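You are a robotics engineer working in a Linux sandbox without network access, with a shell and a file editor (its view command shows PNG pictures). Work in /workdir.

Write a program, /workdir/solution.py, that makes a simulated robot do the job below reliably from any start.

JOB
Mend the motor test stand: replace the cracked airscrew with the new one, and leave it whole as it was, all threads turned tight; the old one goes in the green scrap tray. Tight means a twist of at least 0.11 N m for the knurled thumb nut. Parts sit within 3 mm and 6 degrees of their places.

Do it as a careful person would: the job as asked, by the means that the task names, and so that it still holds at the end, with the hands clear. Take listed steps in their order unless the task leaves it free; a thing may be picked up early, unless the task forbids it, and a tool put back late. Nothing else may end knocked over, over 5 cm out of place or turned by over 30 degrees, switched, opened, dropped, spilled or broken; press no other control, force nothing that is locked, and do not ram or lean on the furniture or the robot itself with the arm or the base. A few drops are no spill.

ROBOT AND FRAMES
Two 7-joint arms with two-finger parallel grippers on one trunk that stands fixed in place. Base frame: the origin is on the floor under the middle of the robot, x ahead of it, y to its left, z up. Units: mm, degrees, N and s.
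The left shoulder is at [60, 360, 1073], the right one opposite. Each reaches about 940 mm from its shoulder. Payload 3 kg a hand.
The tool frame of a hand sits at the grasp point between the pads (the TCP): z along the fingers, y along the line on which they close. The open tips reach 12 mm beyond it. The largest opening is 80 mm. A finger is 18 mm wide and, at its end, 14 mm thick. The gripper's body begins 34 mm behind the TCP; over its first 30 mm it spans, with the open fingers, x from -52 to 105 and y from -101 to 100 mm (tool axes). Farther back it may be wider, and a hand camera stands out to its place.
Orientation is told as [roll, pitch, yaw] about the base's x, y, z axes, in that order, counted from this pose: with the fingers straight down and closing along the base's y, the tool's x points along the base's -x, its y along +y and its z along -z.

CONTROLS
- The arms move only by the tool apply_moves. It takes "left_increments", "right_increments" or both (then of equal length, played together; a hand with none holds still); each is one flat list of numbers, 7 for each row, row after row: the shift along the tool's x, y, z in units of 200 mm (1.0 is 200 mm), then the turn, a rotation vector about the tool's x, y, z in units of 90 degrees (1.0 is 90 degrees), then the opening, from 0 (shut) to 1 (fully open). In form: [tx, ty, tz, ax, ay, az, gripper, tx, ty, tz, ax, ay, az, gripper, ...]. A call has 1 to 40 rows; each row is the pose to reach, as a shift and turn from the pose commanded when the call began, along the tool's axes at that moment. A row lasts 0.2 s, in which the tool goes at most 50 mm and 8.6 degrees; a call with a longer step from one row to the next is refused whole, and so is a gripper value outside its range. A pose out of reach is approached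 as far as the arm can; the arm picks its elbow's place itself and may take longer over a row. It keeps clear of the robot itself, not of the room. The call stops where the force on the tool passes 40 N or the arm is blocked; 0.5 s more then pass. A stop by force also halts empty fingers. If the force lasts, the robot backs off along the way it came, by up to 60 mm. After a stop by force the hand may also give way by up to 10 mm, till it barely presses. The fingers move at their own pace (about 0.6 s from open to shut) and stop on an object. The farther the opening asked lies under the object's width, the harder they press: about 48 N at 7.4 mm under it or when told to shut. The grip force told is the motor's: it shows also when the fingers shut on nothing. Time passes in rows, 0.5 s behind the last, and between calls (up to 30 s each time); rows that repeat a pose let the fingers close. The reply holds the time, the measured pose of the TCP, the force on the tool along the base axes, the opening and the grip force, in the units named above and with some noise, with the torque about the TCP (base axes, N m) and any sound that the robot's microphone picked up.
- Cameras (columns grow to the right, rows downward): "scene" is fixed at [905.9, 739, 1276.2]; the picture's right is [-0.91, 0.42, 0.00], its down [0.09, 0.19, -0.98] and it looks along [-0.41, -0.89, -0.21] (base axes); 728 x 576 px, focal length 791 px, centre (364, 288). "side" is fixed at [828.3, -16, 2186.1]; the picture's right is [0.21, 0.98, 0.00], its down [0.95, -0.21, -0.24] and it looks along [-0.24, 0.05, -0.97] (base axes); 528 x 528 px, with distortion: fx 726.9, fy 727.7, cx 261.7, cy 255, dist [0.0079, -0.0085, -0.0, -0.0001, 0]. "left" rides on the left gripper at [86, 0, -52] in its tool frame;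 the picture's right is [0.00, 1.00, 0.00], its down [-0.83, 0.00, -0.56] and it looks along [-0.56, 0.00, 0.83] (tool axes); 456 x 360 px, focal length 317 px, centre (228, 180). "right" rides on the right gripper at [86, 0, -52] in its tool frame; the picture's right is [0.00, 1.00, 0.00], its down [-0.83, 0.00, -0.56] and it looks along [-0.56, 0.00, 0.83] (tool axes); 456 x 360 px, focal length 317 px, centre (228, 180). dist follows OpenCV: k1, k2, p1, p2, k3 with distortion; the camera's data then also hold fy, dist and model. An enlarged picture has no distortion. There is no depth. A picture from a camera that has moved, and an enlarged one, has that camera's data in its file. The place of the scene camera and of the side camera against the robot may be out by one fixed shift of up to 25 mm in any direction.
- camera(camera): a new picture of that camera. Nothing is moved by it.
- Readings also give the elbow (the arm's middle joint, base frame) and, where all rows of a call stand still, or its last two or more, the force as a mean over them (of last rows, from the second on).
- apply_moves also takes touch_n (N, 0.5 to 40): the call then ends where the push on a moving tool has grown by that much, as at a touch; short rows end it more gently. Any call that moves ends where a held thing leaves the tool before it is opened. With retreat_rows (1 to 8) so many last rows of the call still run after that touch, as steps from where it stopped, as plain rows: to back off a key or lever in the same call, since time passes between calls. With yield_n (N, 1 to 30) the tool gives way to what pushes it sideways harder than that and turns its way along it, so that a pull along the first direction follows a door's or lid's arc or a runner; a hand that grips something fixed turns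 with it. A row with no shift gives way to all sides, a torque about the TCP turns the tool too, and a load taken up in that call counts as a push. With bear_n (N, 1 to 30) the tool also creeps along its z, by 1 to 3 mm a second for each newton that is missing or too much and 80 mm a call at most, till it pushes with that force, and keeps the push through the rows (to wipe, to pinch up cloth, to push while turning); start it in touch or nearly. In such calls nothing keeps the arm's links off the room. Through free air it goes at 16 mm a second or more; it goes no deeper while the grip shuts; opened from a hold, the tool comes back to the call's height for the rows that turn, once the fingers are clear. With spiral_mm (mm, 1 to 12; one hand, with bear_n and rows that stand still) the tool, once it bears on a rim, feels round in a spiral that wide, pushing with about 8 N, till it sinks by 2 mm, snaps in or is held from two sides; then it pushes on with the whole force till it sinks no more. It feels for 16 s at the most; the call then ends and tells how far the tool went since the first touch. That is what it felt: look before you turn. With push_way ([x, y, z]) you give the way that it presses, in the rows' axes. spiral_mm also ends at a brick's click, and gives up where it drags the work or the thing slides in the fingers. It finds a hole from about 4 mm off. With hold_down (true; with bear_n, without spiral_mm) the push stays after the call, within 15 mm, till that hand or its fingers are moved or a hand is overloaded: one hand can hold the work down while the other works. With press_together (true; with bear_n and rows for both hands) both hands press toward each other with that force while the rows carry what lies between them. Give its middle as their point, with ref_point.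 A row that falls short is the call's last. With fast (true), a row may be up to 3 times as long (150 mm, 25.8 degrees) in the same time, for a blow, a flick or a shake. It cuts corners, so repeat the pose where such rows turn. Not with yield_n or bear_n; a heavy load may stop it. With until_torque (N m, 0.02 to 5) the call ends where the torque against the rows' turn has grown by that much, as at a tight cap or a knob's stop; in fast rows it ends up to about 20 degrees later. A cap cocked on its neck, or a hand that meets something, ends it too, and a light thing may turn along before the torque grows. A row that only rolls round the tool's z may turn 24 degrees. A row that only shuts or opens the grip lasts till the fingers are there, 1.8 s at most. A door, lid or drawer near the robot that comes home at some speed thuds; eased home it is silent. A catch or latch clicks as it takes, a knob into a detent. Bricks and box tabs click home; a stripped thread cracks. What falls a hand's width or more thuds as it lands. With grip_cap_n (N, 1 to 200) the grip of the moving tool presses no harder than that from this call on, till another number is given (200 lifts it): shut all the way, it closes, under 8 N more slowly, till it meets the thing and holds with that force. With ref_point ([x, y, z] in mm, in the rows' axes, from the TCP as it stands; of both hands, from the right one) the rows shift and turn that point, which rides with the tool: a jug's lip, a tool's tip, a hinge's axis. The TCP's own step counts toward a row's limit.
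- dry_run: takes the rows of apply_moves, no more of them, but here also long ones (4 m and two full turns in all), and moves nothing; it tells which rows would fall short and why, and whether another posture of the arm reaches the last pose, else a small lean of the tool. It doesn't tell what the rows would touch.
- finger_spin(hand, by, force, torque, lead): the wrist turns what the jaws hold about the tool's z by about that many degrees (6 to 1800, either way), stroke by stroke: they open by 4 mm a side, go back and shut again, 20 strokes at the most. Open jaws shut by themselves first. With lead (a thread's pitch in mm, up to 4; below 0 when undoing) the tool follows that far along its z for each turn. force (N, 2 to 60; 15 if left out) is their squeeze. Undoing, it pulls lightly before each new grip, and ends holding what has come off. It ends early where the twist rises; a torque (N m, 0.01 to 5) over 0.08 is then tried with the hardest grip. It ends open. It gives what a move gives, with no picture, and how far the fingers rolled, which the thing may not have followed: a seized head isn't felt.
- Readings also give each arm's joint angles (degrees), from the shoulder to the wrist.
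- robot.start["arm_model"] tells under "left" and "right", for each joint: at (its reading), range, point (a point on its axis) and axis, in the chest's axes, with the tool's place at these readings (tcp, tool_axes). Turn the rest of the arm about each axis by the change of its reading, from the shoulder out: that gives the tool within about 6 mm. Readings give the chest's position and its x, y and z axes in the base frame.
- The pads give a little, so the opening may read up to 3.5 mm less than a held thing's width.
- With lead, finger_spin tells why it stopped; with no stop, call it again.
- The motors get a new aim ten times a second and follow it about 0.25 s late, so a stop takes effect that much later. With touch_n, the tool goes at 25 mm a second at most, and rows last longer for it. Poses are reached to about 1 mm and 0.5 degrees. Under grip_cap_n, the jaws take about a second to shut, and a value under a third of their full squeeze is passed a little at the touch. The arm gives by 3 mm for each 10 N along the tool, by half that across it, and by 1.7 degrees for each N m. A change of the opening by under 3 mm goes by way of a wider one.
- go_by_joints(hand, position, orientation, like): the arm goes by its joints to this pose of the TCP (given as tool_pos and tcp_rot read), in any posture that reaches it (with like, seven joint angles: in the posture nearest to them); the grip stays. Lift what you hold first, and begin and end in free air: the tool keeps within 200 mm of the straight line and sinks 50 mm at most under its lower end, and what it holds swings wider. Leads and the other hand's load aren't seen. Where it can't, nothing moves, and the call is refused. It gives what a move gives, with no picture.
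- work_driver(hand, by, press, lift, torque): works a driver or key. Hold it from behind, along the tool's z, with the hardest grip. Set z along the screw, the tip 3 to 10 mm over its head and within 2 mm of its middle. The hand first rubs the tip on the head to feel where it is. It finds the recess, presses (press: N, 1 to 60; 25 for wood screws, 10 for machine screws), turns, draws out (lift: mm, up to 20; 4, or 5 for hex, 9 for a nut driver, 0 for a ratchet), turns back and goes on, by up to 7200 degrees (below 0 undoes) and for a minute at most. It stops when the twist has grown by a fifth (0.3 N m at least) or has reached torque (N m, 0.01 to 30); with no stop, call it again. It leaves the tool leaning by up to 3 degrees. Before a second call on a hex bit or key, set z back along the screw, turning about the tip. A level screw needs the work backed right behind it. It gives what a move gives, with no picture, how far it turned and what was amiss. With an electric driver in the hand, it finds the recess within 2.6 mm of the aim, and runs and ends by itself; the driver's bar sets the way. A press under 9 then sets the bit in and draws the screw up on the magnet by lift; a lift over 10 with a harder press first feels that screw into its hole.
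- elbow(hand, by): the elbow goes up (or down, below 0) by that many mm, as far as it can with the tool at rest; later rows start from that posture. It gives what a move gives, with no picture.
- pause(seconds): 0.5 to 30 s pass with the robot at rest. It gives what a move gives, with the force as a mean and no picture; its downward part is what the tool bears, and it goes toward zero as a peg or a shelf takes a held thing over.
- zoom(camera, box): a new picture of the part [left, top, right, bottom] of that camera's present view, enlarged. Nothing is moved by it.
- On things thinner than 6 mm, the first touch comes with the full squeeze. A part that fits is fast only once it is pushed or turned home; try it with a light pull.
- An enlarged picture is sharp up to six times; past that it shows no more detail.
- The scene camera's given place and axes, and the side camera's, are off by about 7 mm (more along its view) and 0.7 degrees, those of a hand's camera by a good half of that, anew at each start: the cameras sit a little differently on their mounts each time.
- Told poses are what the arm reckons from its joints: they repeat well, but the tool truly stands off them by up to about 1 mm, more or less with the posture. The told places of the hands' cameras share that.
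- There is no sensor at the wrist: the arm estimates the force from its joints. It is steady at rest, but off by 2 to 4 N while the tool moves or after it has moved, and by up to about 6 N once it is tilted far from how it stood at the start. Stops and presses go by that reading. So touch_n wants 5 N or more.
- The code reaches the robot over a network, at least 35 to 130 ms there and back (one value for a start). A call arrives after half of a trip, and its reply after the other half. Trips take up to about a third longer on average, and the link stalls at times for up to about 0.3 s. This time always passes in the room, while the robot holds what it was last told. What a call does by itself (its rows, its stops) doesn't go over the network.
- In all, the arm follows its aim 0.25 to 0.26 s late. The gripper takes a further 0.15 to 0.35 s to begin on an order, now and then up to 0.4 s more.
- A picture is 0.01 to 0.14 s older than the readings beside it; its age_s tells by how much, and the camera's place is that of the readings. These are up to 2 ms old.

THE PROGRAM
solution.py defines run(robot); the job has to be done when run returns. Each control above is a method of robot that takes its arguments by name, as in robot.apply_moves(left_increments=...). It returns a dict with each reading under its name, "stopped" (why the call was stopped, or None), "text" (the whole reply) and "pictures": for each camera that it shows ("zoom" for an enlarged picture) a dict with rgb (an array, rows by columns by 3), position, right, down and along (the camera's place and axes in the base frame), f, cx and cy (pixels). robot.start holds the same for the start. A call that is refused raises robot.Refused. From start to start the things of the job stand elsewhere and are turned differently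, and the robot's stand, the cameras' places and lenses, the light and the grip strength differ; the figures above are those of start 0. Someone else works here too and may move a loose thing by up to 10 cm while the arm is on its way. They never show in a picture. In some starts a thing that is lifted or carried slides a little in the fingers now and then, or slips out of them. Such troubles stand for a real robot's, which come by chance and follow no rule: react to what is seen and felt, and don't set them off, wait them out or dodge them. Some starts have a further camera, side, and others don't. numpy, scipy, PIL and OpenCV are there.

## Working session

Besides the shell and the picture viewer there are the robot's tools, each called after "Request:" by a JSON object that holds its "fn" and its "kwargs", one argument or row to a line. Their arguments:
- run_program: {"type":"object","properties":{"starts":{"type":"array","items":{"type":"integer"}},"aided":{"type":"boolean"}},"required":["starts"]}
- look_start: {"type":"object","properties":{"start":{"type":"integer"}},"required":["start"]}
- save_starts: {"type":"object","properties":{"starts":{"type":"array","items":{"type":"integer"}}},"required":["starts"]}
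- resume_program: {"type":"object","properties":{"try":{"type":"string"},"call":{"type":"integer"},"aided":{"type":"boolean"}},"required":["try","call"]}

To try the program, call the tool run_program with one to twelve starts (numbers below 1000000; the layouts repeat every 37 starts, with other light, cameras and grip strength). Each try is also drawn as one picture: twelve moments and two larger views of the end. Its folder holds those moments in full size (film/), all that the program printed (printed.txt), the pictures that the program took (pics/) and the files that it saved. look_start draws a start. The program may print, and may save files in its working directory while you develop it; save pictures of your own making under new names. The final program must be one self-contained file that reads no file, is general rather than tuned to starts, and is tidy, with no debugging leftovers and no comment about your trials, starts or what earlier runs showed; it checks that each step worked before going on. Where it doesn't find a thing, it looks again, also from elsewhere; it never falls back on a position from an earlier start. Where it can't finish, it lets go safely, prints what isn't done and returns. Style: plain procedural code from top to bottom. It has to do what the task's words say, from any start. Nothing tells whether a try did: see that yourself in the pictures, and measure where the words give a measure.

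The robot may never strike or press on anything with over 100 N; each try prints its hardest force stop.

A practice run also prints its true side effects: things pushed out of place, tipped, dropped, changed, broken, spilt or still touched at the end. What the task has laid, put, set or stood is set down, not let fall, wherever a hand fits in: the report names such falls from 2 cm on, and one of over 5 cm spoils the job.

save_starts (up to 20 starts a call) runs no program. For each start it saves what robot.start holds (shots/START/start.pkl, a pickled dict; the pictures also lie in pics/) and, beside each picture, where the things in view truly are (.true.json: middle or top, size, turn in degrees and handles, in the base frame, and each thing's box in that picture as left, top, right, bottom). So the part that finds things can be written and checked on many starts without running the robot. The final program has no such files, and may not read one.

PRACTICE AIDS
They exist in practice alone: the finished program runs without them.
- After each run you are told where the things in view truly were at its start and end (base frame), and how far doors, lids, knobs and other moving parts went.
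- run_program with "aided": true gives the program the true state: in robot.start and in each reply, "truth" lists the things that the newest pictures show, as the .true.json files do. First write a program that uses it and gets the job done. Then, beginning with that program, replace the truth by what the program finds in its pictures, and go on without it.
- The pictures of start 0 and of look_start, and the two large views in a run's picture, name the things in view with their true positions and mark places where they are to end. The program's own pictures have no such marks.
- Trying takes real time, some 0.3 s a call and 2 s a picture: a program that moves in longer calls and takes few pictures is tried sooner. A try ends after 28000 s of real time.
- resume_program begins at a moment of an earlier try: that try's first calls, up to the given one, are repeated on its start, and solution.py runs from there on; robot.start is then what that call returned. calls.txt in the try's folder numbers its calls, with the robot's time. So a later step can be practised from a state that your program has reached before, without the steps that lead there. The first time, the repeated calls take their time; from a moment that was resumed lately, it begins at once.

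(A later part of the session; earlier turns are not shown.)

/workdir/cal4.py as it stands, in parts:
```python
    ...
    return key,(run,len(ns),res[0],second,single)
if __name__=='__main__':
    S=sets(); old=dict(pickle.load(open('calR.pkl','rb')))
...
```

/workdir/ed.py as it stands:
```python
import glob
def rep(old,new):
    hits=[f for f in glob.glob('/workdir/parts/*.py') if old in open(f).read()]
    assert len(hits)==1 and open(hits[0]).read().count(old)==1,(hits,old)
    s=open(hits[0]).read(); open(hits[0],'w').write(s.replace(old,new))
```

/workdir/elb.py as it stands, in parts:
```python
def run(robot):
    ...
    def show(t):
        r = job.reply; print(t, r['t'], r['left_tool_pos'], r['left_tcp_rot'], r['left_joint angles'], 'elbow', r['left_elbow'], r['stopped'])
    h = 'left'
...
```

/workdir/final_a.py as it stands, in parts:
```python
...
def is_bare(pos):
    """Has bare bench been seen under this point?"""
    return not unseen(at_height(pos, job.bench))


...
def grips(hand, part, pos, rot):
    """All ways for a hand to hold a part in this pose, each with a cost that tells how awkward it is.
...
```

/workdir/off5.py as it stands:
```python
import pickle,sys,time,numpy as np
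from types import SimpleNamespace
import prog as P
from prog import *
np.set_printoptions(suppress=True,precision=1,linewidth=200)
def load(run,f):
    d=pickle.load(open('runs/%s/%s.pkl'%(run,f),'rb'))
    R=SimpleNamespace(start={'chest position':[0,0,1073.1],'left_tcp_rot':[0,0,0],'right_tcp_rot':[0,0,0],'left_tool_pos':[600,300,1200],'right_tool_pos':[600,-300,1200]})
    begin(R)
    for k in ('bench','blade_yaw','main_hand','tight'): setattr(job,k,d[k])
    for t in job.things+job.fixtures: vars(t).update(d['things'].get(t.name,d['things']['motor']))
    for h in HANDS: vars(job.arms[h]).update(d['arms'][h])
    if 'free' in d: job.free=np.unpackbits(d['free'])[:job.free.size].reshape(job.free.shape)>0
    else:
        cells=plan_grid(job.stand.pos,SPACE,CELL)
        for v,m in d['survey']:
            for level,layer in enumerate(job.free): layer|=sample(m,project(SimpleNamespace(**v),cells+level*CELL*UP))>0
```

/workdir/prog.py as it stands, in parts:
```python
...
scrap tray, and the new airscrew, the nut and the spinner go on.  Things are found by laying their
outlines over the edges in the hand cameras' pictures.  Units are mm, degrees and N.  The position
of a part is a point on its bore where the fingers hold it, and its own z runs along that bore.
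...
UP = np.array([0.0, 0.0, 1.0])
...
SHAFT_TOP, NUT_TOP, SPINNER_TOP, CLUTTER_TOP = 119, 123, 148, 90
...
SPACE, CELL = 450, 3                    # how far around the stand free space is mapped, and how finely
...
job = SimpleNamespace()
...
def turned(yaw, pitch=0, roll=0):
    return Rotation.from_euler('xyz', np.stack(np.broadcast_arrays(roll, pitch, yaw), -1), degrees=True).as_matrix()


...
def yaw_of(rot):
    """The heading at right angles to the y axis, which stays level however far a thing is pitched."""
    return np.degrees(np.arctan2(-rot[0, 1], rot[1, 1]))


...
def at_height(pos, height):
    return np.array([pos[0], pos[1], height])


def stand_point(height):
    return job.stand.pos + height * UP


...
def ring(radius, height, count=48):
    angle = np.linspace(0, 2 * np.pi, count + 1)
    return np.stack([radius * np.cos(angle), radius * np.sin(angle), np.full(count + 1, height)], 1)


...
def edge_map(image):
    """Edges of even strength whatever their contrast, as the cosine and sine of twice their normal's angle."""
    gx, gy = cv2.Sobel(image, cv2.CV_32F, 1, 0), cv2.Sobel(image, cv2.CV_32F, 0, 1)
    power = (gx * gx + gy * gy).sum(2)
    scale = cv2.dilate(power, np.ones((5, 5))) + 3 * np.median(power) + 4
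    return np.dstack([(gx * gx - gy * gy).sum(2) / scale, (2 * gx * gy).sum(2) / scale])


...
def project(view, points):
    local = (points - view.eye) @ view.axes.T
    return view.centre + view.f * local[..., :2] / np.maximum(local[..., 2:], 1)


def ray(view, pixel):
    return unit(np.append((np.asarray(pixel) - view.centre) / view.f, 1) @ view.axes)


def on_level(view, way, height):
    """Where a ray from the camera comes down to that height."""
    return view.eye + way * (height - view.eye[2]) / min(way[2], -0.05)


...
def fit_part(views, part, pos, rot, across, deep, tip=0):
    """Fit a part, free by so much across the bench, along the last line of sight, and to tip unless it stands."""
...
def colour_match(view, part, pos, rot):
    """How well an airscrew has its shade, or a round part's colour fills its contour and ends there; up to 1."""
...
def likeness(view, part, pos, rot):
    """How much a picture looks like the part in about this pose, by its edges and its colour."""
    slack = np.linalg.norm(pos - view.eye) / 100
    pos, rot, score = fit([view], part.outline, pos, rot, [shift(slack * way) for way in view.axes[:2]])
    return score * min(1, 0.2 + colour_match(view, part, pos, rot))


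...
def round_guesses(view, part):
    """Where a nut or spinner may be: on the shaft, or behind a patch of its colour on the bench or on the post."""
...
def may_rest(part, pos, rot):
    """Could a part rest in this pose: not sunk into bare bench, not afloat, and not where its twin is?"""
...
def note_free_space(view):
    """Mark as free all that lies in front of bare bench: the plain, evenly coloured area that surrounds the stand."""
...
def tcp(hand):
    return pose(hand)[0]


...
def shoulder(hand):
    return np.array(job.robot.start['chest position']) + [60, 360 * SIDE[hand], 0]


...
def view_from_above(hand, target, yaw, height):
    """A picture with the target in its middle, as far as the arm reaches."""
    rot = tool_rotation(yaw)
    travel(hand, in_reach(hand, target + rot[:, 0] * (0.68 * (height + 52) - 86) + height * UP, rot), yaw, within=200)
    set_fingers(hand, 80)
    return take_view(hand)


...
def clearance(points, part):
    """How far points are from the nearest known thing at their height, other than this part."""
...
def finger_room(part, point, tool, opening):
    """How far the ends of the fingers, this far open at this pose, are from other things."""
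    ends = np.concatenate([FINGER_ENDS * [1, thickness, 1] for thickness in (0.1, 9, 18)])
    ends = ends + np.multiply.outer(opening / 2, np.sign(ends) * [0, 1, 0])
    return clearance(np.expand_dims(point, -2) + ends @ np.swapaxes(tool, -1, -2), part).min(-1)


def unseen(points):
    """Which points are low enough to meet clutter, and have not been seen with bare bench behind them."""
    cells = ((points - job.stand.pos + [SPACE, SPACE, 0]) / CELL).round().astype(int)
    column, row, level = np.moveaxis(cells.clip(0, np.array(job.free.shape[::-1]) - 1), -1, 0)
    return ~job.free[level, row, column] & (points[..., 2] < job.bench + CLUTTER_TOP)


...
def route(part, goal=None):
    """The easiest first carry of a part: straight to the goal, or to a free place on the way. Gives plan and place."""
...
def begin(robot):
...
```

```bash
cd /workdir && cat > t161.py <<'E'
import json,cv2,numpy as np,sys
from types import SimpleNamespace
import prog as P
from prog import *
np.set_printoptions(suppress=True,precision=1,linewidth=200)
def V(n,run='044_start161'):
    j=json.load(open(f'runs/{run}/pics/{n}_left.json')); im=cv2.imread(f'runs/{run}/pics/{n}_left.png')[...,::-1]
    rgb=cv2.GaussianBlur(im.astype(np.float32),(0,0),1)
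    return SimpleNamespace(rgb=rgb,edges=edge_map(rgb),eye=np.array(j['position']),f=j['f'],axes=np.array([j['right'],j['down'],j['along']]),centre=np.array([j['cx'],j['cy']])-.5)
R=SimpleNamespace(start={'chest position':[0,0,1073.1],'left_tcp_rot':[0,0,0],'right_tcp_rot':[0,0,0],'left_tool_pos':[600,300,1200],'right_tool_pos':[600,-300,1200]})
begin(R); job.bench=868; job.stand.pos=np.array([610,205,868.]); job.blade_yaw=-65; job.main_hand='left'
if __name__=='__main__':
    def tri(obs):
        A=0;b=0
        for n,px in obs:
            v=V(n); w=ray(v,px); M=np.eye(3)-np.outer(w,w); A=A+M; b=b+M@v.eye
        return np.linalg.solve(A,b)
    p=tri([('172',(35,165)),('178',(424,171)),('158',(412,291))]); print('nut',p)
    for n in '150 152 154 158 160 170 172 174 178'.split():
        v=V(n); print(n,project(v,p))
        fits=[fit_part([v],job.nut,pos,rot,6,14) for pos,rot in round_guesses(v,job.nut)]
        fits.sort(key=lambda r:-r[2]*colour_match(v,job.nut,*r[:2]))
        for pos,rot,s in fits[:2]: print('    ',pos,round(yaw_of(rot)),round(rot[2,2],1),round(s,2),round(likeness(v,job.nut,pos,rot),2),may_rest(job.nut,pos,rot))
    ims=[]
    for n in ('172','178','158','174'):
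        v=V(n); c=project(v,p).astype(int); im=cv2.copyMakeBorder(cv2.imread(f'runs/044_start161/pics/{n}_left.png'),50,50,50,50,0)
        ims.append(cv2.resize(im[c[1]:c[1]+100,c[0]:c[0]+100],None,fx=4,fy=4,interpolation=cv2.INTER_CUBIC))
    cv2.imwrite('v/m.png',np.hstack(ims))
    v=V('178'); 
    for px in [(418,10),(408,250)]: print('board edge',on_level(v,ray(v,px),868))
    v=V('172')
    for px in [(2,60),(130,355)]: print('board edge',on_level(v,ray(v,px),868))
E
python3 t161.py
```

```text
nut [445.  407.2 872. ]
150 [560.7 -88.3]
     [600.5  72.7 891.6] 95 0.0 0.32 0.26 True
     [609.   64.5 879.3] 112 0.0 0.29 0.26 True
152 [-105.1 -101.8]
     [609.2 222.2 957.2] 108 0.0 0.31 0.27 True
     [609.3 222.2 957.2] 107 0.0 0.31 0.27 True
154 [ 71.  305.1]
     [605.7 191.2 879.9] 86 0.0 0.45 0.25 True
     [374.1 384.1 891.1] 178 0.0 0.21 0.19 True
158 [410.6 291.7]
     [604.7  76.  854.8] 0 1.0 0.33 0.32 True
     [600.2  73.9 875.6] 34 0.0 0.23 0.2 True
160 [ 889.7 -120. ]
     [629.6  74.7 848.9] 51 0.0 0.37 0.32 False
     [617.4  74.  868. ] 42 0.0 0.31 0.23 True
170 [257.3 -54.3]
     [684.9 133.3 863.2] 92 0.0 0.25 0.22 True
     [646.3 166.8 898.7] 0 1.0 0.31 0.19 False
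172 [ 31.7 165.3]
     [592.5  67.1 868.2] 80 0.0 0.19 0.08 True
     [606.2  62.1 862.3] 0 1.0 0.12 0.0 True
174 [212.8 299.3]
     [563.8 181.2 899.4] 46 0.0 0.25 0.12 False
     [487.4 406.  898.2] 79 0.0 0.55 0.18 False
178 [422.8 169.1]
     [433.9 424.3 852.2] 88 0.0 0.26 0.19 False
     [449.7 401.4 878. ] 138 0.0 0.22 0.14 True
board edge [454.2 279.8 868. ]
board edge [450.9 512.1 868. ]
board edge [459.  491.1 868. ]
board edge [443.5  86.6 868. ]
```

View /workdir/v/m.png

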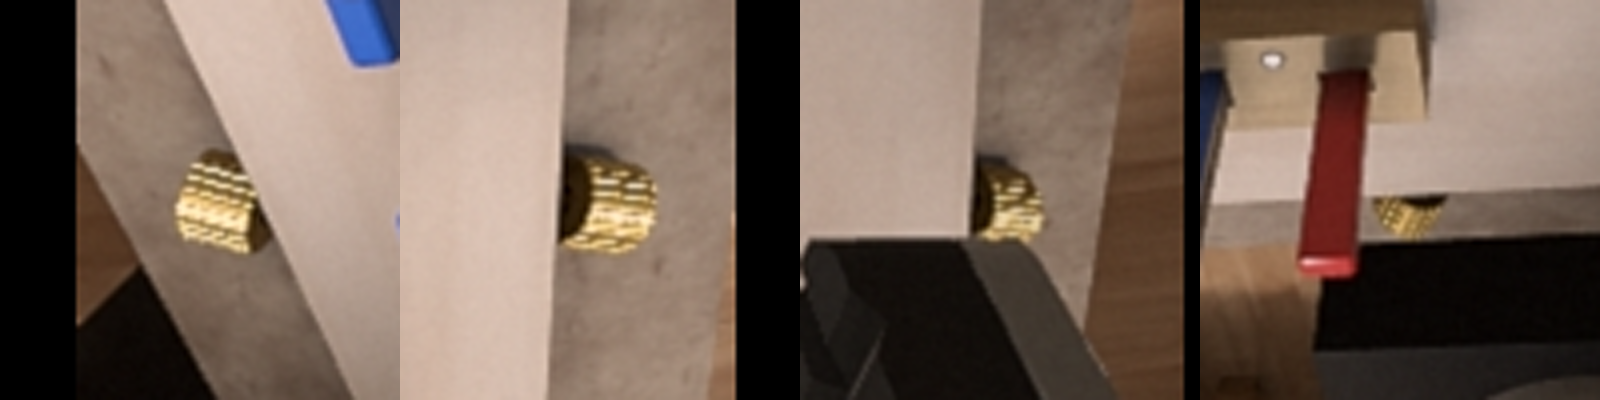

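```bash
cd /workdir && python3 - <<'E'
from ed import rep
rep('''    for offset in [(0, 0, 0), (0, -170, 0), (0, 170, 0), (150, 0, 0)]:
        target, views = at_height(part.pos, job.bench) + offset, []
''','''    for x, y in [(0, 0), (0, -170), (0, 170), (150, 0), (-140, 170), (-140, -60), (0, 340)]:
        target, views = at_height(part.pos, job.bench) + [x, y, 0], []
''')
rep('''def approach(part, pos, rot, grip):''','''def sidestep(underside):
    """The shift that keeps the fingers off the bench top's edge, where a part rests lower than that."""
    around = ring(15, 0, 16)[1:]
    bare = ~unseen(at_height(underside, job.bench) + around)
    if underside[2] > job.bench - 8 or not 0 < bare.sum() < 12:
        return np.zeros(3)
    return -5 * around[bare].sum(0) / max(np.linalg.norm(around[bare].sum(0)), 15)


def approach(part, pos, rot, grip):''')
rep('''    point = underside + np.multiply.outer(height, UP)
    over = point + (26 if raised else 8) * UP
''','''    point = underside + sidestep(underside) + np.multiply.outer(height, UP)
    over = point + (26 if raised or underside[2] < job.bench - 8 else 8) * UP
''')
E
cat parts/*.py > prog.py
cat > r161.py <<'E'

def survey():
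    job.bench, job.blade_yaw, job.main_hand = 868.0, 114.6, 'left'
    job.stand.pos = np.array([610, 205, 868.])
    for f in job.fixtures: f.pos, f.known = job.stand.pos, True
    job.peg.pos = np.array([600, 70, 868.])
    for t, p, r in [(job.new, [610, 205, 971.5], turned(114.6)), (job.spinner, [661, 316, 880], np.eye(3)), (job.old, [688, -32, 877.5], turned(-11)), (job.tray, [684, -29, 868], turned(-10))]:
        t.pos, t.rot, t.known = np.array(p, float), r, True
    job.arms['right'].resting = True
    job.arms['left'].opening = 30
    job.nut.pos = at_height(tcp('left'), 1000.)
    for hand, y, yaw in [('left', 130, -100), ('left', 60, 0)]:
        note_free_space(view_from_above(hand, job.stand.pos + [0, y, 0], yaw, 280))
    return True
_persist = persist
_skip = 'take_off_spinner take_off_nut scrap_old_airscrew fit_new_airscrew'.split()
def persist(step):
    if step.__name__ in _skip: return _skip.remove(step.__name__)
    _persist(step)
E
cat prog.py dev.py r161.py > solution.py
```

```text
(no output)
```

Request:
{"fn": "resume_program", "kwargs": {
  "try": "044_start161",
  "call": 123,
  "aided": true
}}

```text
start 161: the program ran to its end; ended at 1693 s after 405 calls; force stops 0; side effects: none; picture: runs/045_start161/film.png
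truly, at the start (base frame, mm): new airscrew middle [600.0, 70.0, 890.0], turned 0.0 degrees; spinner middle [610.0, 205.0, 998.0], turned -90.0 degrees; cracked airscrew middle [610.0, 205.0, 971.0], turned -65.0 degrees; green scrap tray top [685.0, -26.0, 872.0], turned -100.0 degrees; stick cell middle [535.0, 410.0, 906.0], turned -90.0 degrees; stick cell middle [535.0, 442.0, 906.0], turned 0.0 degrees; stick cell middle [535.0, 474.0, 906.0], turned -90.0 degrees; stick cell middle [535.0, 506.0, 906.0], turned 90.0 degrees; scrap tray middle [685.0, -26.0, 880.0], turned -100.0 degrees; stick cell middle [535.0, 538.0, 906.0], turned 0.0 degrees
truly, at the end (base frame, mm): new airscrew middle [610.0, 205.0, 971.0], turned -66.0 degrees; spinner middle [661.0, 316.0, 886.0], turned -89.0 degrees; cracked airscrew middle [688.0, -32.0, 877.0], turned -11.0 degrees; green scrap tray top [684.0, -29.0, 872.0], turned -100.0 degrees; stick cell middle [535.0, 442.0, 906.0], turned 0.0 degrees; stick cell middle [535.0, 410.0, 906.0], turned -90.0 degrees; stick cell middle [535.0, 474.0, 906.0], turned -90.0 degrees; stick cell middle [535.0, 506.0, 906.0], turned 90.0 degrees; stick cell middle [535.0, 538.0, 906.0], turned 0.0 degrees; field pack lead middle [568.0, 636.0, 903.0]; balance lead middle [536.0, 688.0, 894.0]; nut driver middle [755.0, 520.0, 877.0], turned 180.0 degrees; field pack middle [665.0, 705.0, 882.0], turned 180.0 degrees; speed controller board middle [790.0, 390.0, 882.0], turned -90.0 degrees
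truly, parts that move: temperature dial turns from 0 (shut) to 240 (open) degrees: 0 at the start, 0 to 0 on the way, 0 at the end; roll gimbal turns from 0 (shut) to 25 (open) degrees: 0 at the start, 0 to 0 on the way, 0 at the end; transmitter power switch turns from -12 (shut) to 12 (open) degrees: -12 at the start, -12 to -12 on the way, -12 at the end; fume fan switch turns from -12 (shut) to 12 (open) degrees: -12 at the start, -12 to -12 on the way, -12 at the end; fan rotor turns from 0 (shut) to 360 (open) degrees: 0 at the start, 0 to 0 on the way, 0 at the end; soldering station switch turns from -12 (shut) to 12 (open) degrees: -12 at the start, -12 to -12 on the way, -12 at the end; pitch stick turns from 0 (shut) to 27 (open) degrees: -0 at the start, -0 to -0 on the way, -0 at the end; throttle stick turns from -27 (shut) to 27 (open) degrees: -27 at the start, -27 to -27 on the way, -27 at the end
Stopped: the thumb nut is not to be found. Not done: screw the thumb nut tight; push the spinner on.
t 1692.9 real 1551 views 174
```

```bash
cd /workdir && cp final_a.py solution.py; grep -n "spot.*True\|confirm\|route\|reach_down\|slipped" runs/045_start161/log.txt | cut -c1-200 | head -50; grep "truth" runs/045_start161/log.txt | sort | uniq -c | sort -rn | head -5; python3 - <<'E'
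import pickle,numpy as np,glob
from types import SimpleNamespace
from prog import project
for f in sorted(glob.glob('runs/045_start161/view*.pkl'))[:32]:
    d=pickle.load(open(f,'rb')); v=SimpleNamespace(**d); p=project(v,np.array([441,408,860.]))
    if 0<p[0]<456 and 0<p[1]<360: print(f[-7:-4],p.round(),v.eye.round())
E
```

```text
85:  < spot (view19,view20) thumb nut -> True @[775.3 202.5 893.9] R(90.5,0.08)
88:  < route thumb nut ([610.  205.  984.5],R(-0.0,1.00)) -> ({hand=left cost=5.35 pick=G(y-90 p-36 l50 s0 c2.78) put=G(y-80 p50 l50 s0 c2.54)},None) @[775.3 202.5 893.9] R(90.5,0.08)
94:  < confirm view21 thumb nut -> False @[775.3 202.5 893.9] R(90.5,0.08)
166:  < spot (view37,view36) thumb nut -> True @[752.  198.8 860.8] R(88.6,-0.08)
171:  < route thumb nut ([610.  205.  984.5],R(-0.0,1.00)) -> ({hand=left cost=8.53 pick=G(y-91 p-20 l75 s0 c4.57) put=G(y-125 p75 l75 s0 c3.87)},None) @[752.  198.8 860.8] R(88.6,-0.08)
177:  < confirm view38 thumb nut -> False @[752.  198.8 860.8] R(88.6,-0.08)
242:  < spot (view53,view52) thumb nut -> True @[768.2 216.6 892.6] R(91.4,0.00)
245:  < route thumb nut ([610.  205.  984.5],R(-0.0,1.00)) -> ({hand=left cost=5.41 pick=G(y-89 p-40 l50 s0 c2.85) put=G(y-80 p50 l50 s0 c2.54)},None) @[768.2 216.6 892.6] R(91.4,0.00)
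250:  < confirm view54 thumb nut -> False @[768.2 216.6 892.6] R(91.4,0.00)
269:  < spot (view56,view57) thumb nut -> True @[764.2 204.1 878. ] R(90.0,0.00)
272:  < route thumb nut ([610.  205.  984.5],R(-0.0,1.00)) -> ({hand=left cost=6.65 pick=G(y-90 p-25 l65 s0 c3.25) put=G(y-125 p65 l65 s0 c3.32)},None) @[764.2 204.1 878. ] R(90.0,0.00)
277:  < confirm view58 thumb nut -> False @[764.2 204.1 878. ] R(90.0,0.00)
463:  < spot (view100,view101) thumb nut -> True @[758.1 199.5 872.2] R(88.6,-0.08)
469:  < route thumb nut ([610.  205.  984.5],R(-0.0,1.00)) -> ({hand=left cost=6.11 pick=G(y-31 p0 l95 s60 c3.26) put=G(y-30 p5 l95 s60 c2.85)},([730. 325. 878.],R(90.0,0.00))) @[758.1 199.5 872.2] R(
474:  < confirm view102 thumb nut -> False @[758.1 199.5 872.2] R(88.6,-0.08)
538:  < spot (view116,view117) thumb nut -> True @[768.8 216.4 891. ] R(91.0,0.00)
543:  < route thumb nut ([610.  205.  984.5],R(-0.0,1.00)) -> ({hand=left cost=7.02 pick=G(y-89 p-25 l65 s0 c3.61) put=G(y-125 p65 l65 s0 c3.32)},None) @[768.8 216.4 891. ] R(91.0,0.00)
548:  < confirm view118 thumb nut -> False @[768.8 216.4 891. ] R(91.0,0.00)
     50    truth [447. 406. 860.] rel [-163.  201.   -8.] -114.0 tilt 90
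001 [ 80. 145.] [ 649.  557. 1200.]
002 [ 80. 145.] [ 649.  557. 1200.]
003 [ 78. 150.] [ 650.  559. 1194.]
004 [373.  36.] [ 382.  266. 1192.]
007 [ 74. 307.] [ 770.  192. 1094.]
008 [414. 287.] [ 568.   51. 1094.]
012 [405. 359.] [ 568. -120. 1093.]
014 [ 29. 164.] [ 624.  535. 1094.]
015 [212. 299.] [ 769.  361. 1093.]
016 [425. 169.] [ 568.  221. 1093.]
019 [108. 357.] [ 900.  195. 1092.]
```

```bash
cd /workdir && python3 - <<'E'
from ed import rep
rep('''    for x, y in [(0, 0), (0, -170), (0, 170), (150, 0), (-140, 170), (-140, -60), (0, 340)]:
        target, views = at_height(part.pos, job.bench) + [x, y, 0], []
''','''    if not (part.decoys and part.stations):     # after a false find, the search goes on where it left off
        part.stations = [at_height(part.pos, job.bench) + [x, y, 0] for x, y in SEARCH_STATIONS]
    while part.stations:
        target, views = part.stations[0], []
''')
rep('''                return True
    doubts, part.decoys''','''                return True
        part.stations.pop(0)
    doubts, part.decoys''')
rep('''GOES = 36 ''','''SEARCH_STATIONS = [(0, 0), (0, -170), (0, 170), (-140, 170), (-140, -60), (150, 0), (0, 340)]
GOES = 36 ''')
rep('''part.known, part.laid, part.decoys = False, False, []''','''part.known, part.laid, part.decoys, part.stations = False, False, [], []''')
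rep('''name=name, decoys=[], bad_grips=[])''','''name=name, decoys=[], stations=[], bad_grips=[])''')
rep('''sum(np.linalg.norm(pos - decoy) < 12 for decoy in part.decoys)''','''sum(np.linalg.norm(pos - decoy) < (12 if part.length else 30) for decoy in part.decoys)''')
E
cat parts/*.py > prog.py; grep -n "def search" -A22 prog.py
cat >> r161.py <<'E'
_t0 = _tm.time()
_ord2 = order
def order(hand, control, /, **k):
    if _tm.time() - _t0 > 480 or control == 'finger_spin': raise RuntimeError('enough')
    return _ord2(hand, control, **k)
E
cat prog.py dev.py r161.py > solution.py
```

```text
965:def search(part):
966-    """Unless its place is known, look for a part from several sides around where it last was, then farther off."""
967-    if part.known:
968-        return True
969-    if not (part.decoys and part.stations):     # after a false find, the search goes on where it left off
970-        part.stations = [at_height(part.pos, job.bench) + [x, y, 0] for x, y in SEARCH_STATIONS]
971-    while part.stations:
972-        target, views = part.stations[0], []
973-        hand = min(HANDS, key=lambda h: stretch(h, target, tool_rotation(0)) + 60 * job.arms[h].resting)
974-        for turn in (60, -30, -120, 140):
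975-            views.append(view_from_above(hand, target, MID_YAW[hand] + turn * SIDE[hand], 230 if part.length else 180))
976-            note_free_space(views[-1])
977-            if len(views) > 1 and (spot(views[-2:], part) or spot(views[:-3:-1], part)):
978-                return True
979-        part.stations.pop(0)
980-    doubts, part.decoys = part.decoys, []
981-    return bool(doubts) and search(part)
982-
983-
984-def find(part):
985-    if not search(part):
986-        raise Failed(f'the {part.name} is not to be found')
987-
```

Request:
{"fn": "resume_program", "kwargs": {
  "try": "044_start161",
  "call": 123,
  "aided": true
}}

```text
start 161: the program ran to its end; ended at 823 s after 91 calls; force stops 0; side effects: none; picture: runs/046_start161/film.png
truly, at the start (base frame, mm): new airscrew middle [600.0, 70.0, 890.0], turned 0.0 degrees; spinner middle [610.0, 205.0, 998.0], turned -90.0 degrees; cracked airscrew middle [610.0, 205.0, 971.0], turned -65.0 degrees; green scrap tray top [685.0, -26.0, 872.0], turned -100.0 degrees; stick cell middle [535.0, 410.0, 906.0], turned -90.0 degrees; stick cell middle [535.0, 442.0, 906.0], turned 0.0 degrees; stick cell middle [535.0, 474.0, 906.0], turned -90.0 degrees; stick cell middle [535.0, 506.0, 906.0], turned 90.0 degrees; scrap tray middle [685.0, -26.0, 880.0], turned -100.0 degrees; stick cell middle [535.0, 538.0, 906.0], turned 0.0 degrees
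truly, at the end (base frame, mm): new airscrew middle [610.0, 205.0, 971.0], turned -66.0 degrees; knurled thumb nut middle [447.0, 406.0, 860.0], turned -114.0 degrees; spinner middle [661.0, 316.0, 886.0], turned -89.0 degrees; cracked airscrew middle [688.0, -32.0, 877.0], turned -11.0 degrees; green scrap tray top [684.0, -29.0, 872.0], turned -100.0 degrees; stick cell middle [534.0, 410.0, 906.0], turned -90.0 degrees; stick cell middle [535.0, 442.0, 906.0], turned 0.0 degrees; stick cell middle [535.0, 474.0, 906.0], turned -90.0 degrees; stick cell middle [535.0, 506.0, 906.0], turned 90.0 degrees; stick cell middle [535.0, 538.0, 906.0], turned 0.0 degrees; nut driver middle [755.0, 520.0, 877.0], turned 180.0 degrees; speed controller board middle [790.0, 390.0, 882.0], turned -90.0 degrees; brass wool ball middle [770.0, 210.0, 888.0], turned -90.0 degrees; flight battery middle [815.0, 591.0, 883.0], turned 91.0 degrees; solder reel middle [850.0, 295.0, 880.0], turned -90.0 degrees; soldering iron stand middle [835.0, 210.0, 889.0], turned -90.0 degrees
truly, parts that move: fume fan switch turns from -12 (shut) to 12 (open) degrees: -12 at the start, -12 to -12 on the way, -12 at the end
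                                             ~~~~~~~~~~^^^^^^^^^^^^^^^^^^
  File "solution.py", line 1553, in g
    r = f(*a, **k)
  File "solution.py", line 1030, in reach_down
    set_fingers(hand, width + (7 if cramped and not on_shaft(part.pos) else 18))
    ~~~~~~~~~~~^^^^^^^^^^^^^^^^^^^^^^^^^^^^^^^^^^^^^^^^^^^^^^^^^^^^^^^^^^^^^^^^^
  File "solution.py", line 582, in set_fingers
    stay(hand, **options)
    ~~~~^^^^^^^^^^^^^^^^^
  File "solution.py", line 576, in stay
    return send_rows(hand, np.zeros((4, 6)), **options)
  File "solution.py", line 572, in send_rows
    return order(hand, 'apply_moves', **{hand + '_increments': rows}, **options)
  File "solution.py", line 1643, in order
    if _tm.time() - _t0 > 480 or control == 'finger_spin': raise RuntimeError('enough')
                                                           ^^^^^^^^^^^^^^^^^^^^^^^^^^^^
RuntimeError: enough

t 822.5 real 483 views 29
```

```bash
cd /workdir && cp final_a.py solution.py; f=$(ls -d runs/046*)/log.txt; grep -v "spot.*False\|truth" $f | tail -70 | cut -c1-230
```

```text
  < fit_nut -> False
STATE 7 fit_nut 728.4
>> fit_nut
>> search new airscrew
  < search -> True @[610.  205.  971.5] R(114.6,1.00)
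>> search thumb nut
     l 735.0 [397.7, 381.3, 1048.2] [0.3, 0.1, -5.3] F [1.5, -0.6, -0.7] j5,-37,-9 o 36.2 g 0.1   
     l 736.9 [397.6, 381.3, 1048.2] [0.3, 0.1, -5.3] F [2.0, -0.5, -0.8] j5,-37,-9 o 79.4 g 0.0   
   view 25 left
     l 740.8 [475.9, 446.7, 1047.8] [-0.1, -0.2, -94.7] F [-2.3, -0.5, 1.2] j22,-23,-33 o 79.4 g 0.1   
   view 26 left
  < spot (view25,view26) thumb nut -> True @[448.6 407.3 857.5] R(158.6,0.00)
  < search -> True @[448.6 407.3 857.5] R(158.6,0.00)
>> fetch thumb nut ([610.  205.  984.5],R(-0.0,1.00))
>> uncover thumb nut
  < uncover -> False @[448.6 407.3 857.5] R(158.6,0.00)
  < route thumb nut ([610.  205.  984.5],R(-0.0,1.00)) -> ({hand=left cost=8.75 pick=G(y-81 p0 l90 s-60 c5.98) put=G(y-90 p0 l90 s-60 c2.75)},([590. 365. 878.],R(150.0,0.00))) @[448.6 407.3 857.5] R(158.6,0.00)
>> pick left thumb nut G(y-81 p0 l90 s-60 c5.98)
     l 757.1 [443.9, 407.4, 1042.0] [-0.1, -0.1, -81.6] F [-0.8, 0.4, 1.8] j20,-29,-26 o 36.5 g 0.1   
     l 762.5 [443.6, 407.5, 927.6] [0.3, 0.2, -81.6] F [-1.5, 0.1, 3.2] j21,-15,-30 o 36.5 g 0.2 {'touch_n': 10}  
   view 27 left
  < confirm view27 thumb nut -> True @[446.5 407.3 860.8] R(156.2,0.00)
  < look_closely left thumb nut G(y-81 p0 l90 s-60 c5.98) -> True @[446.5 407.3 860.8] R(156.2,0.00)
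     l 764.8 [443.6, 407.6, 927.7] [0.3, 0.2, -81.1] F [-2.4, 0.3, 2.8] j21,-15,-30 o 27.6 g 0.0   
     l 767.5 [447.6, 407.1, 904.9] [0.6, -0.2, -84.0] F [-1.5, 0.2, 3.2] j23,-10,-32 o 27.6 g 0.1 {'touch_n': 10} ["stopped in row 10 (left hand): the force on the tool changed by as much as was asked; the commanded pose now lies 
     l 769.0 [445.5, 407.4, 930.6] [-0.8, 0.3, -84.0] F [0.3, -0.6, 0.2] j21,-14,-30 o 27.6 g 0.1   
  < reach_down left thumb nut G(y-84 p0 l90 s-60 c5.98) -> False @[446.5 407.3 860.8] R(156.2,0.00)
  < pick -> False @[446.5 407.3 860.8] R(156.2,0.00)
  < fetch -> None @[446.5 407.3 860.8] R(156.2,0.00)
  < fit_nut -> False
STATE 8 fit_nut 769.0
>> fit_nut
>> search new airscrew
  < search -> True @[610.  205.  971.5] R(114.6,1.00)
>> search thumb nut
  < search -> True @[446.5 407.3 860.8] R(156.2,0.00)
>> fetch thumb nut ([610.  205.  984.5],R(-0.0,1.00))
>> uncover thumb nut
  < uncover -> False @[446.5 407.3 860.8] R(156.2,0.00)
  < route thumb nut ([610.  205.  984.5],R(-0.0,1.00)) -> ({hand=left cost=16.96 pick=G(y-24 p-10 l80 s0 c12.58) put=G(y40 p80 l80 s0 c4.22)},None) @[446.5 407.3 860.8] R(156.2,0.00)
>> pick left thumb nut G(y-24 p-10 l80 s0 c12.58)
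     l 788.1 [440.7, 410.9, 1043.4] [-0.2, -10.0, -23.3] F [-0.9, -0.5, 0.0] j6,-33,-16 o 36.5 g 0.1   
     l 793.5 [439.8, 409.7, 930.9] [0.1, -10.0, -23.8] F [-1.6, -0.9, 3.3] j9,-18,-20 o 36.5 g 0.0 {'touch_n': 10}  
   view 28 left
  < confirm view28 thumb nut -> True @[445.5 406.9 860.4] R(155.4,0.00)
  < look_closely left thumb nut G(y-24 p-10 l80 s0 c12.58) -> True @[445.5 406.9 860.4] R(155.4,0.00)
     l 795.6 [439.9, 409.6, 930.9] [0.1, -10.0, -23.8] F [-1.0, -1.3, 3.0] j9,-18,-20 o 25.4 g 0.1   
     l 799.6 [445.3, 407.4, 879.9] [0.3, -10.0, -24.8] F [-0.4, -0.9, 3.6] j17,-6,-25 o 25.4 g 0.0 {'touch_n': 10} ["stopped in row 17 (left hand): the force on the tool changed by as much as was asked; the commanded pose now lies
     l 801.6 [439.6, 410.2, 930.6] [-0.3, -9.8, -24.7] F [-2.1, -1.8, 0.6] j10,-17,-21 o 25.4 g 0.1   
  < reach_down left thumb nut G(y-25 p-10 l80 s0 c12.58) -> False @[445.5 406.9 860.4] R(155.4,0.00)
  < pick -> False @[445.5 406.9 860.4] R(155.4,0.00)
  < fetch -> None @[445.5 406.9 860.4] R(155.4,0.00)
  < fit_nut -> False
STATE 9 fit_nut 801.6
>> fit_nut
>> search new airscrew
  < search -> True @[610.  205.  971.5] R(114.6,1.00)
>> search thumb nut
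  < search -> True @[445.5 406.9 860.4] R(155.4,0.00)
>> fetch thumb nut ([610.  205.  984.5],R(-0.0,1.00))
>> uncover thumb nut
  < uncover -> False @[445.5 406.9 860.4] R(155.4,0.00)
  < route thumb nut ([610.  205.  984.5],R(-0.0,1.00)) -> ({hand=left cost=10.52 pick=G(y35 p0 l90 s60 c7.46) put=G(y-90 p0 l90 s60 c2.75)},([610. 365. 878.],R(30.0,0.00))) @[445.5 406.9 860.4] R(155.4,0.00)
>> pick left thumb nut G(y35 p0 l90 s60 c7.46)
     l 817.1 [445.1, 406.9, 1043.7] [-0.2, 0.1, 35.6] F [-0.5, -2.6, 0.9] j-6,-26,0 o 36.5 g 0.1   
     l 822.5 [446.0, 406.8, 930.2] [-0.1, -0.3, 35.6] F [-1.4, -0.5, 2.0] j-6,-13,0 o 36.5 g 0.0 {'touch_n': 10}  
   view 29 left
  < confirm view29 thumb nut -> True @[443.9 404.8 862.6] R(156.2,0.00)
  < look_closely left thumb nut G(y35 p0 l90 s60 c7.46) -> True @[443.9 404.8 862.6] R(156.2,0.00)
END [610. 205. 868.] 114.6 {'left': array([ 88.3,   0.1, -45.5]), 'right': array([ 86.,   0., -52.])}
```

```bash
cd /workdir && cat > t161b.py <<'E'
from off5 import *
load('046_start161','st09')
n=job.nut; print(n.pos, sidestep(n.pos-10*UP))
for y in range(440,370,-9):
    print(y,''.join('#' if is_bare(np.array([x,y,868.])) else '.' for x in range(420,510,3)))
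ways=grips('left',n,n.pos,n.rot); ways=ways[np.argsort(ways.cost)]
for w in ways[:8]: print(w)
for w in ways[(ways.skew==30)][:4]: print(w)
E
python3 t161b.py
```

```text
[445.5 406.9 860.4] [0. 0. 0.]
440 ..............################
431 ..............################
422 ..............################
413 ..............################
404 ..............################
395 ..............################
386 ..............################
377 .............#################
(-204.553, 0.0, -90, 0, 4.128435098490209)
(-24.553, 0.0, 90, 0, 4.134461904871571)
(-24.553, 5.0, 95, 0, 4.175988789195759)
(-204.553, -5.0, -95, 0, 4.204969579054227)
(-24.553, 10.0, 100, 0, 4.256212676413517)
(-204.553, 5.0, -85, 0, 4.3020152988225515)
(-204.553, -10.0, -100, 0, 4.331374064690852)
(-24.553, -5.0, 85, 0, 4.338290294116416)
(5.446999999999999, 35.0, 125, 30, 4.490724372356923)
(5.446999999999999, 25.0, 115, 30, 5.051198812045088)
(5.446999999999999, 20.0, 110, 30, 5.169153929085388)
(5.446999999999999, 15.0, 105, 30, 5.238693217380877)
```

```bash
cd /workdir && python3 - <<'E'
from ed import rep
rep('''    return clearance(np.expand_dims(point, -2) + ends @ np.swapaxes(tool, -1, -2), part).min(-1)


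def unseen(points):
    """Which points are low enough to meet clutter, and have not been seen with bare bench behind them."""
    cells = ((points - job.stand.pos + [SPACE, SPACE, 0]) / CELL).round().astype(int)
    column, row, level = np.moveaxis(cells.clip(0, np.array(job.free.shape[::-1]) - 1), -1, 0)
    return ~job.free[level, row, column] & (points[..., 2] < job.bench + CLUTTER_TOP)
''','''    ends = np.expand_dims(point, -2) + ends @ np.swapaxes(tool, -1, -2)
    gaps, sunk = clearance(ends, part), ends[..., 2] < job.bench - 6
    if sunk.any():                      # beside the bench top, which shows as bare up to about 6 mm from its edge
        beside = CELL * ndimage.distance_transform_edt(~job.free[0]) - 6
        gaps[sunk] = np.minimum(gaps[sunk], beside[map_cells(ends[sunk])[1:]])
    return gaps.min(-1)


def map_cells(points):
    """The levels, rows and columns of points in the map of free space."""
    cells = ((points - job.stand.pos + [SPACE, SPACE, 0]) / CELL).round().astype(int)[..., ::-1]
    return tuple(np.moveaxis(cells.clip(0, np.array(job.free.shape) - 1), -1, 0))


def unseen(points):
    """Which points are low enough to meet clutter, and have not been seen with bare bench behind them."""
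    return ~job.free[map_cells(points)] & (points[..., 2] < job.bench + CLUTTER_TOP)
''')
rep('''    around = ring(15, 0, 16)[1:]
    bare = ~unseen(at_height(underside, job.bench) + around)
    if underside[2] > job.bench - 8 or not 0 < bare.sum() < 12:
        return np.zeros(3)
    return -5 * around[bare].sum(0) / max(np.linalg.norm(around[bare].sum(0)), 15)
''','''    if underside[2] > job.bench - 8:
        return np.zeros(3)
    around = ring(24, 0, 24)[1:]
    toward = around[~unseen(at_height(underside, job.bench) + around)].sum(0)
    return -5 * toward / max(np.linalg.norm(toward), 24)
''')
E
cat parts/*.py > prog.py
cat >> t161b.py <<'E'
n.bad_grips=[]; t=time.time()
plan,place=route(n,(stand_point(n.seat),np.eye(3))); print(plan,place,time.time()-t)
E
python3 t161b.py | grep -v "^[34].. "; sed -i 's/job.nut.pos = at_height(tcp(.left.), 1000.)/job.nut.pos = np.array([470, 375, 1000.])/; s/> 480/> 330/' r161.py; cat prog.py dev.py r161.py > solution.py
```

```text
[445.5 406.9 860.4] [-5.  0. -0.]
(5.446999999999999, 30.0, 120, 30, 5.33581930427286)
(5.446999999999999, 35.0, 125, 30, 5.47719157910355)
(5.446999999999999, 25.0, 115, 30, 5.5092486558637255)
(5.446999999999999, 20.0, 110, 30, 5.514533012931135)
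(5.446999999999999, 15.0, 105, 30, 5.5891852512365565)
(-24.553, 15.0, 105, 0, 5.679679666708132)
(-204.553, -15.0, -105, 0, 5.784046234992122)
(-24.553, 20.0, 110, 0, 5.885878780025071)
(5.446999999999999, 30.0, 120, 30, 5.33581930427286)
(5.446999999999999, 35.0, 125, 30, 5.47719157910355)
(5.446999999999999, 25.0, 115, 30, 5.5092486558637255)
(5.446999999999999, 20.0, 110, 30, 5.514533012931135)
namespace(hand='left', cost=np.float64(11.245889672945951), pick=np.record((-204.553, 35.0, -55, 0, 8.275062728501506), dtype=[('yaw', '<f8'), ('pitch', '<f8'), ('lean', '<i8'), ('skew', '<i8'), ('cost', '<f8')]), put=np.record((-155, -55.0, -55, 0, 2.8469444444444445), dtype=[('yaw', '<i8'), ('pitch', '<f8'), ('lean', '<i8'), ('skew', '<i8'), ('cost', '<f8')])) None 11.875125885009766
```

Request:
{"fn": "resume_program", "kwargs": {
  "try": "044_start161",
  "call": 123,
  "aided": true
}}

```text
start 161: the program ran to its end; ended at 711 s after 48 calls; force stops 0; side effects: none; picture: runs/047_start161/film.png
truly, at the start (base frame, mm): new airscrew middle [600.0, 70.0, 890.0], turned 0.0 degrees; spinner middle [610.0, 205.0, 998.0], turned -90.0 degrees; cracked airscrew middle [610.0, 205.0, 971.0], turned -65.0 degrees; green scrap tray top [685.0, -26.0, 872.0], turned -100.0 degrees; stick cell middle [535.0, 410.0, 906.0], turned -90.0 degrees; stick cell middle [535.0, 442.0, 906.0], turned 0.0 degrees; stick cell middle [535.0, 474.0, 906.0], turned -90.0 degrees; stick cell middle [535.0, 506.0, 906.0], turned 90.0 degrees; scrap tray middle [685.0, -26.0, 880.0], turned -100.0 degrees; stick cell middle [535.0, 538.0, 906.0], turned 0.0 degrees
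truly, at the end (base frame, mm): new airscrew middle [610.0, 205.0, 971.0], turned -66.0 degrees; knurled thumb nut middle [447.0, 406.0, 860.0], turned -114.0 degrees; spinner middle [661.0, 316.0, 886.0], turned -89.0 degrees; cracked airscrew middle [688.0, -32.0, 877.0], turned -11.0 degrees; green scrap tray top [684.0, -29.0, 872.0], turned -100.0 degrees; stick cell middle [535.0, 410.0, 906.0], turned -90.0 degrees; stick cell middle [535.0, 443.0, 906.0], turned 0.0 degrees; stick cell middle [537.0, 474.0, 906.0], turned -90.0 degrees; stick cell middle [535.0, 506.0, 906.0], turned 90.0 degrees; stick cell middle [535.0, 538.0, 906.0], turned 0.0 degrees; nut driver middle [755.0, 520.0, 877.0], turned 180.0 degrees; speed controller board middle [790.0, 390.0, 882.0], turned -90.0 degrees; brass wool ball middle [770.0, 210.0, 888.0], turned -90.0 degrees; flight battery middle [815.0, 591.0, 883.0], turned 91.0 degrees; solder reel middle [850.0, 295.0, 880.0], turned -90.0 degrees
):
            ~~~~~~~~~~~~^^^^^^^^^^^^^^^^^^
  File "solution.py", line 1562, in g
    r = f(*a, **k)
  File "solution.py", line 1019, in look_closely
    if not descend(hand, back, grip):
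           ~~~~~~~^^^^^^^^^^^^^^^^^^
  File "solution.py", line 1011, in descend
    return not move(hand, (pos, 5, grip.yaw, grip.pitch), touch_n=10) and np.linalg.norm(tcp(hand) - pos) < 4
               ~~~~^^^^^^^^^^^^^^^^^^^^^^^^^^^^^^^^^^^^^^^^^^^^^^^^^^
  File "solution.py", line 609, in move
    stop = send_rows(hand, rows, **options)
  File "solution.py", line 572, in send_rows
    return order(hand, 'apply_moves', **{hand + '_increments': rows}, **options)
  File "solution.py", line 1652, in order
    if _tm.time() - _t0 > 330 or control == 'finger_spin': raise RuntimeError('enough')
                                                           ^^^^^^^^^^^^^^^^^^^^^^^^^^^^
RuntimeError: enough

t 711.3 real 333 views 14
```

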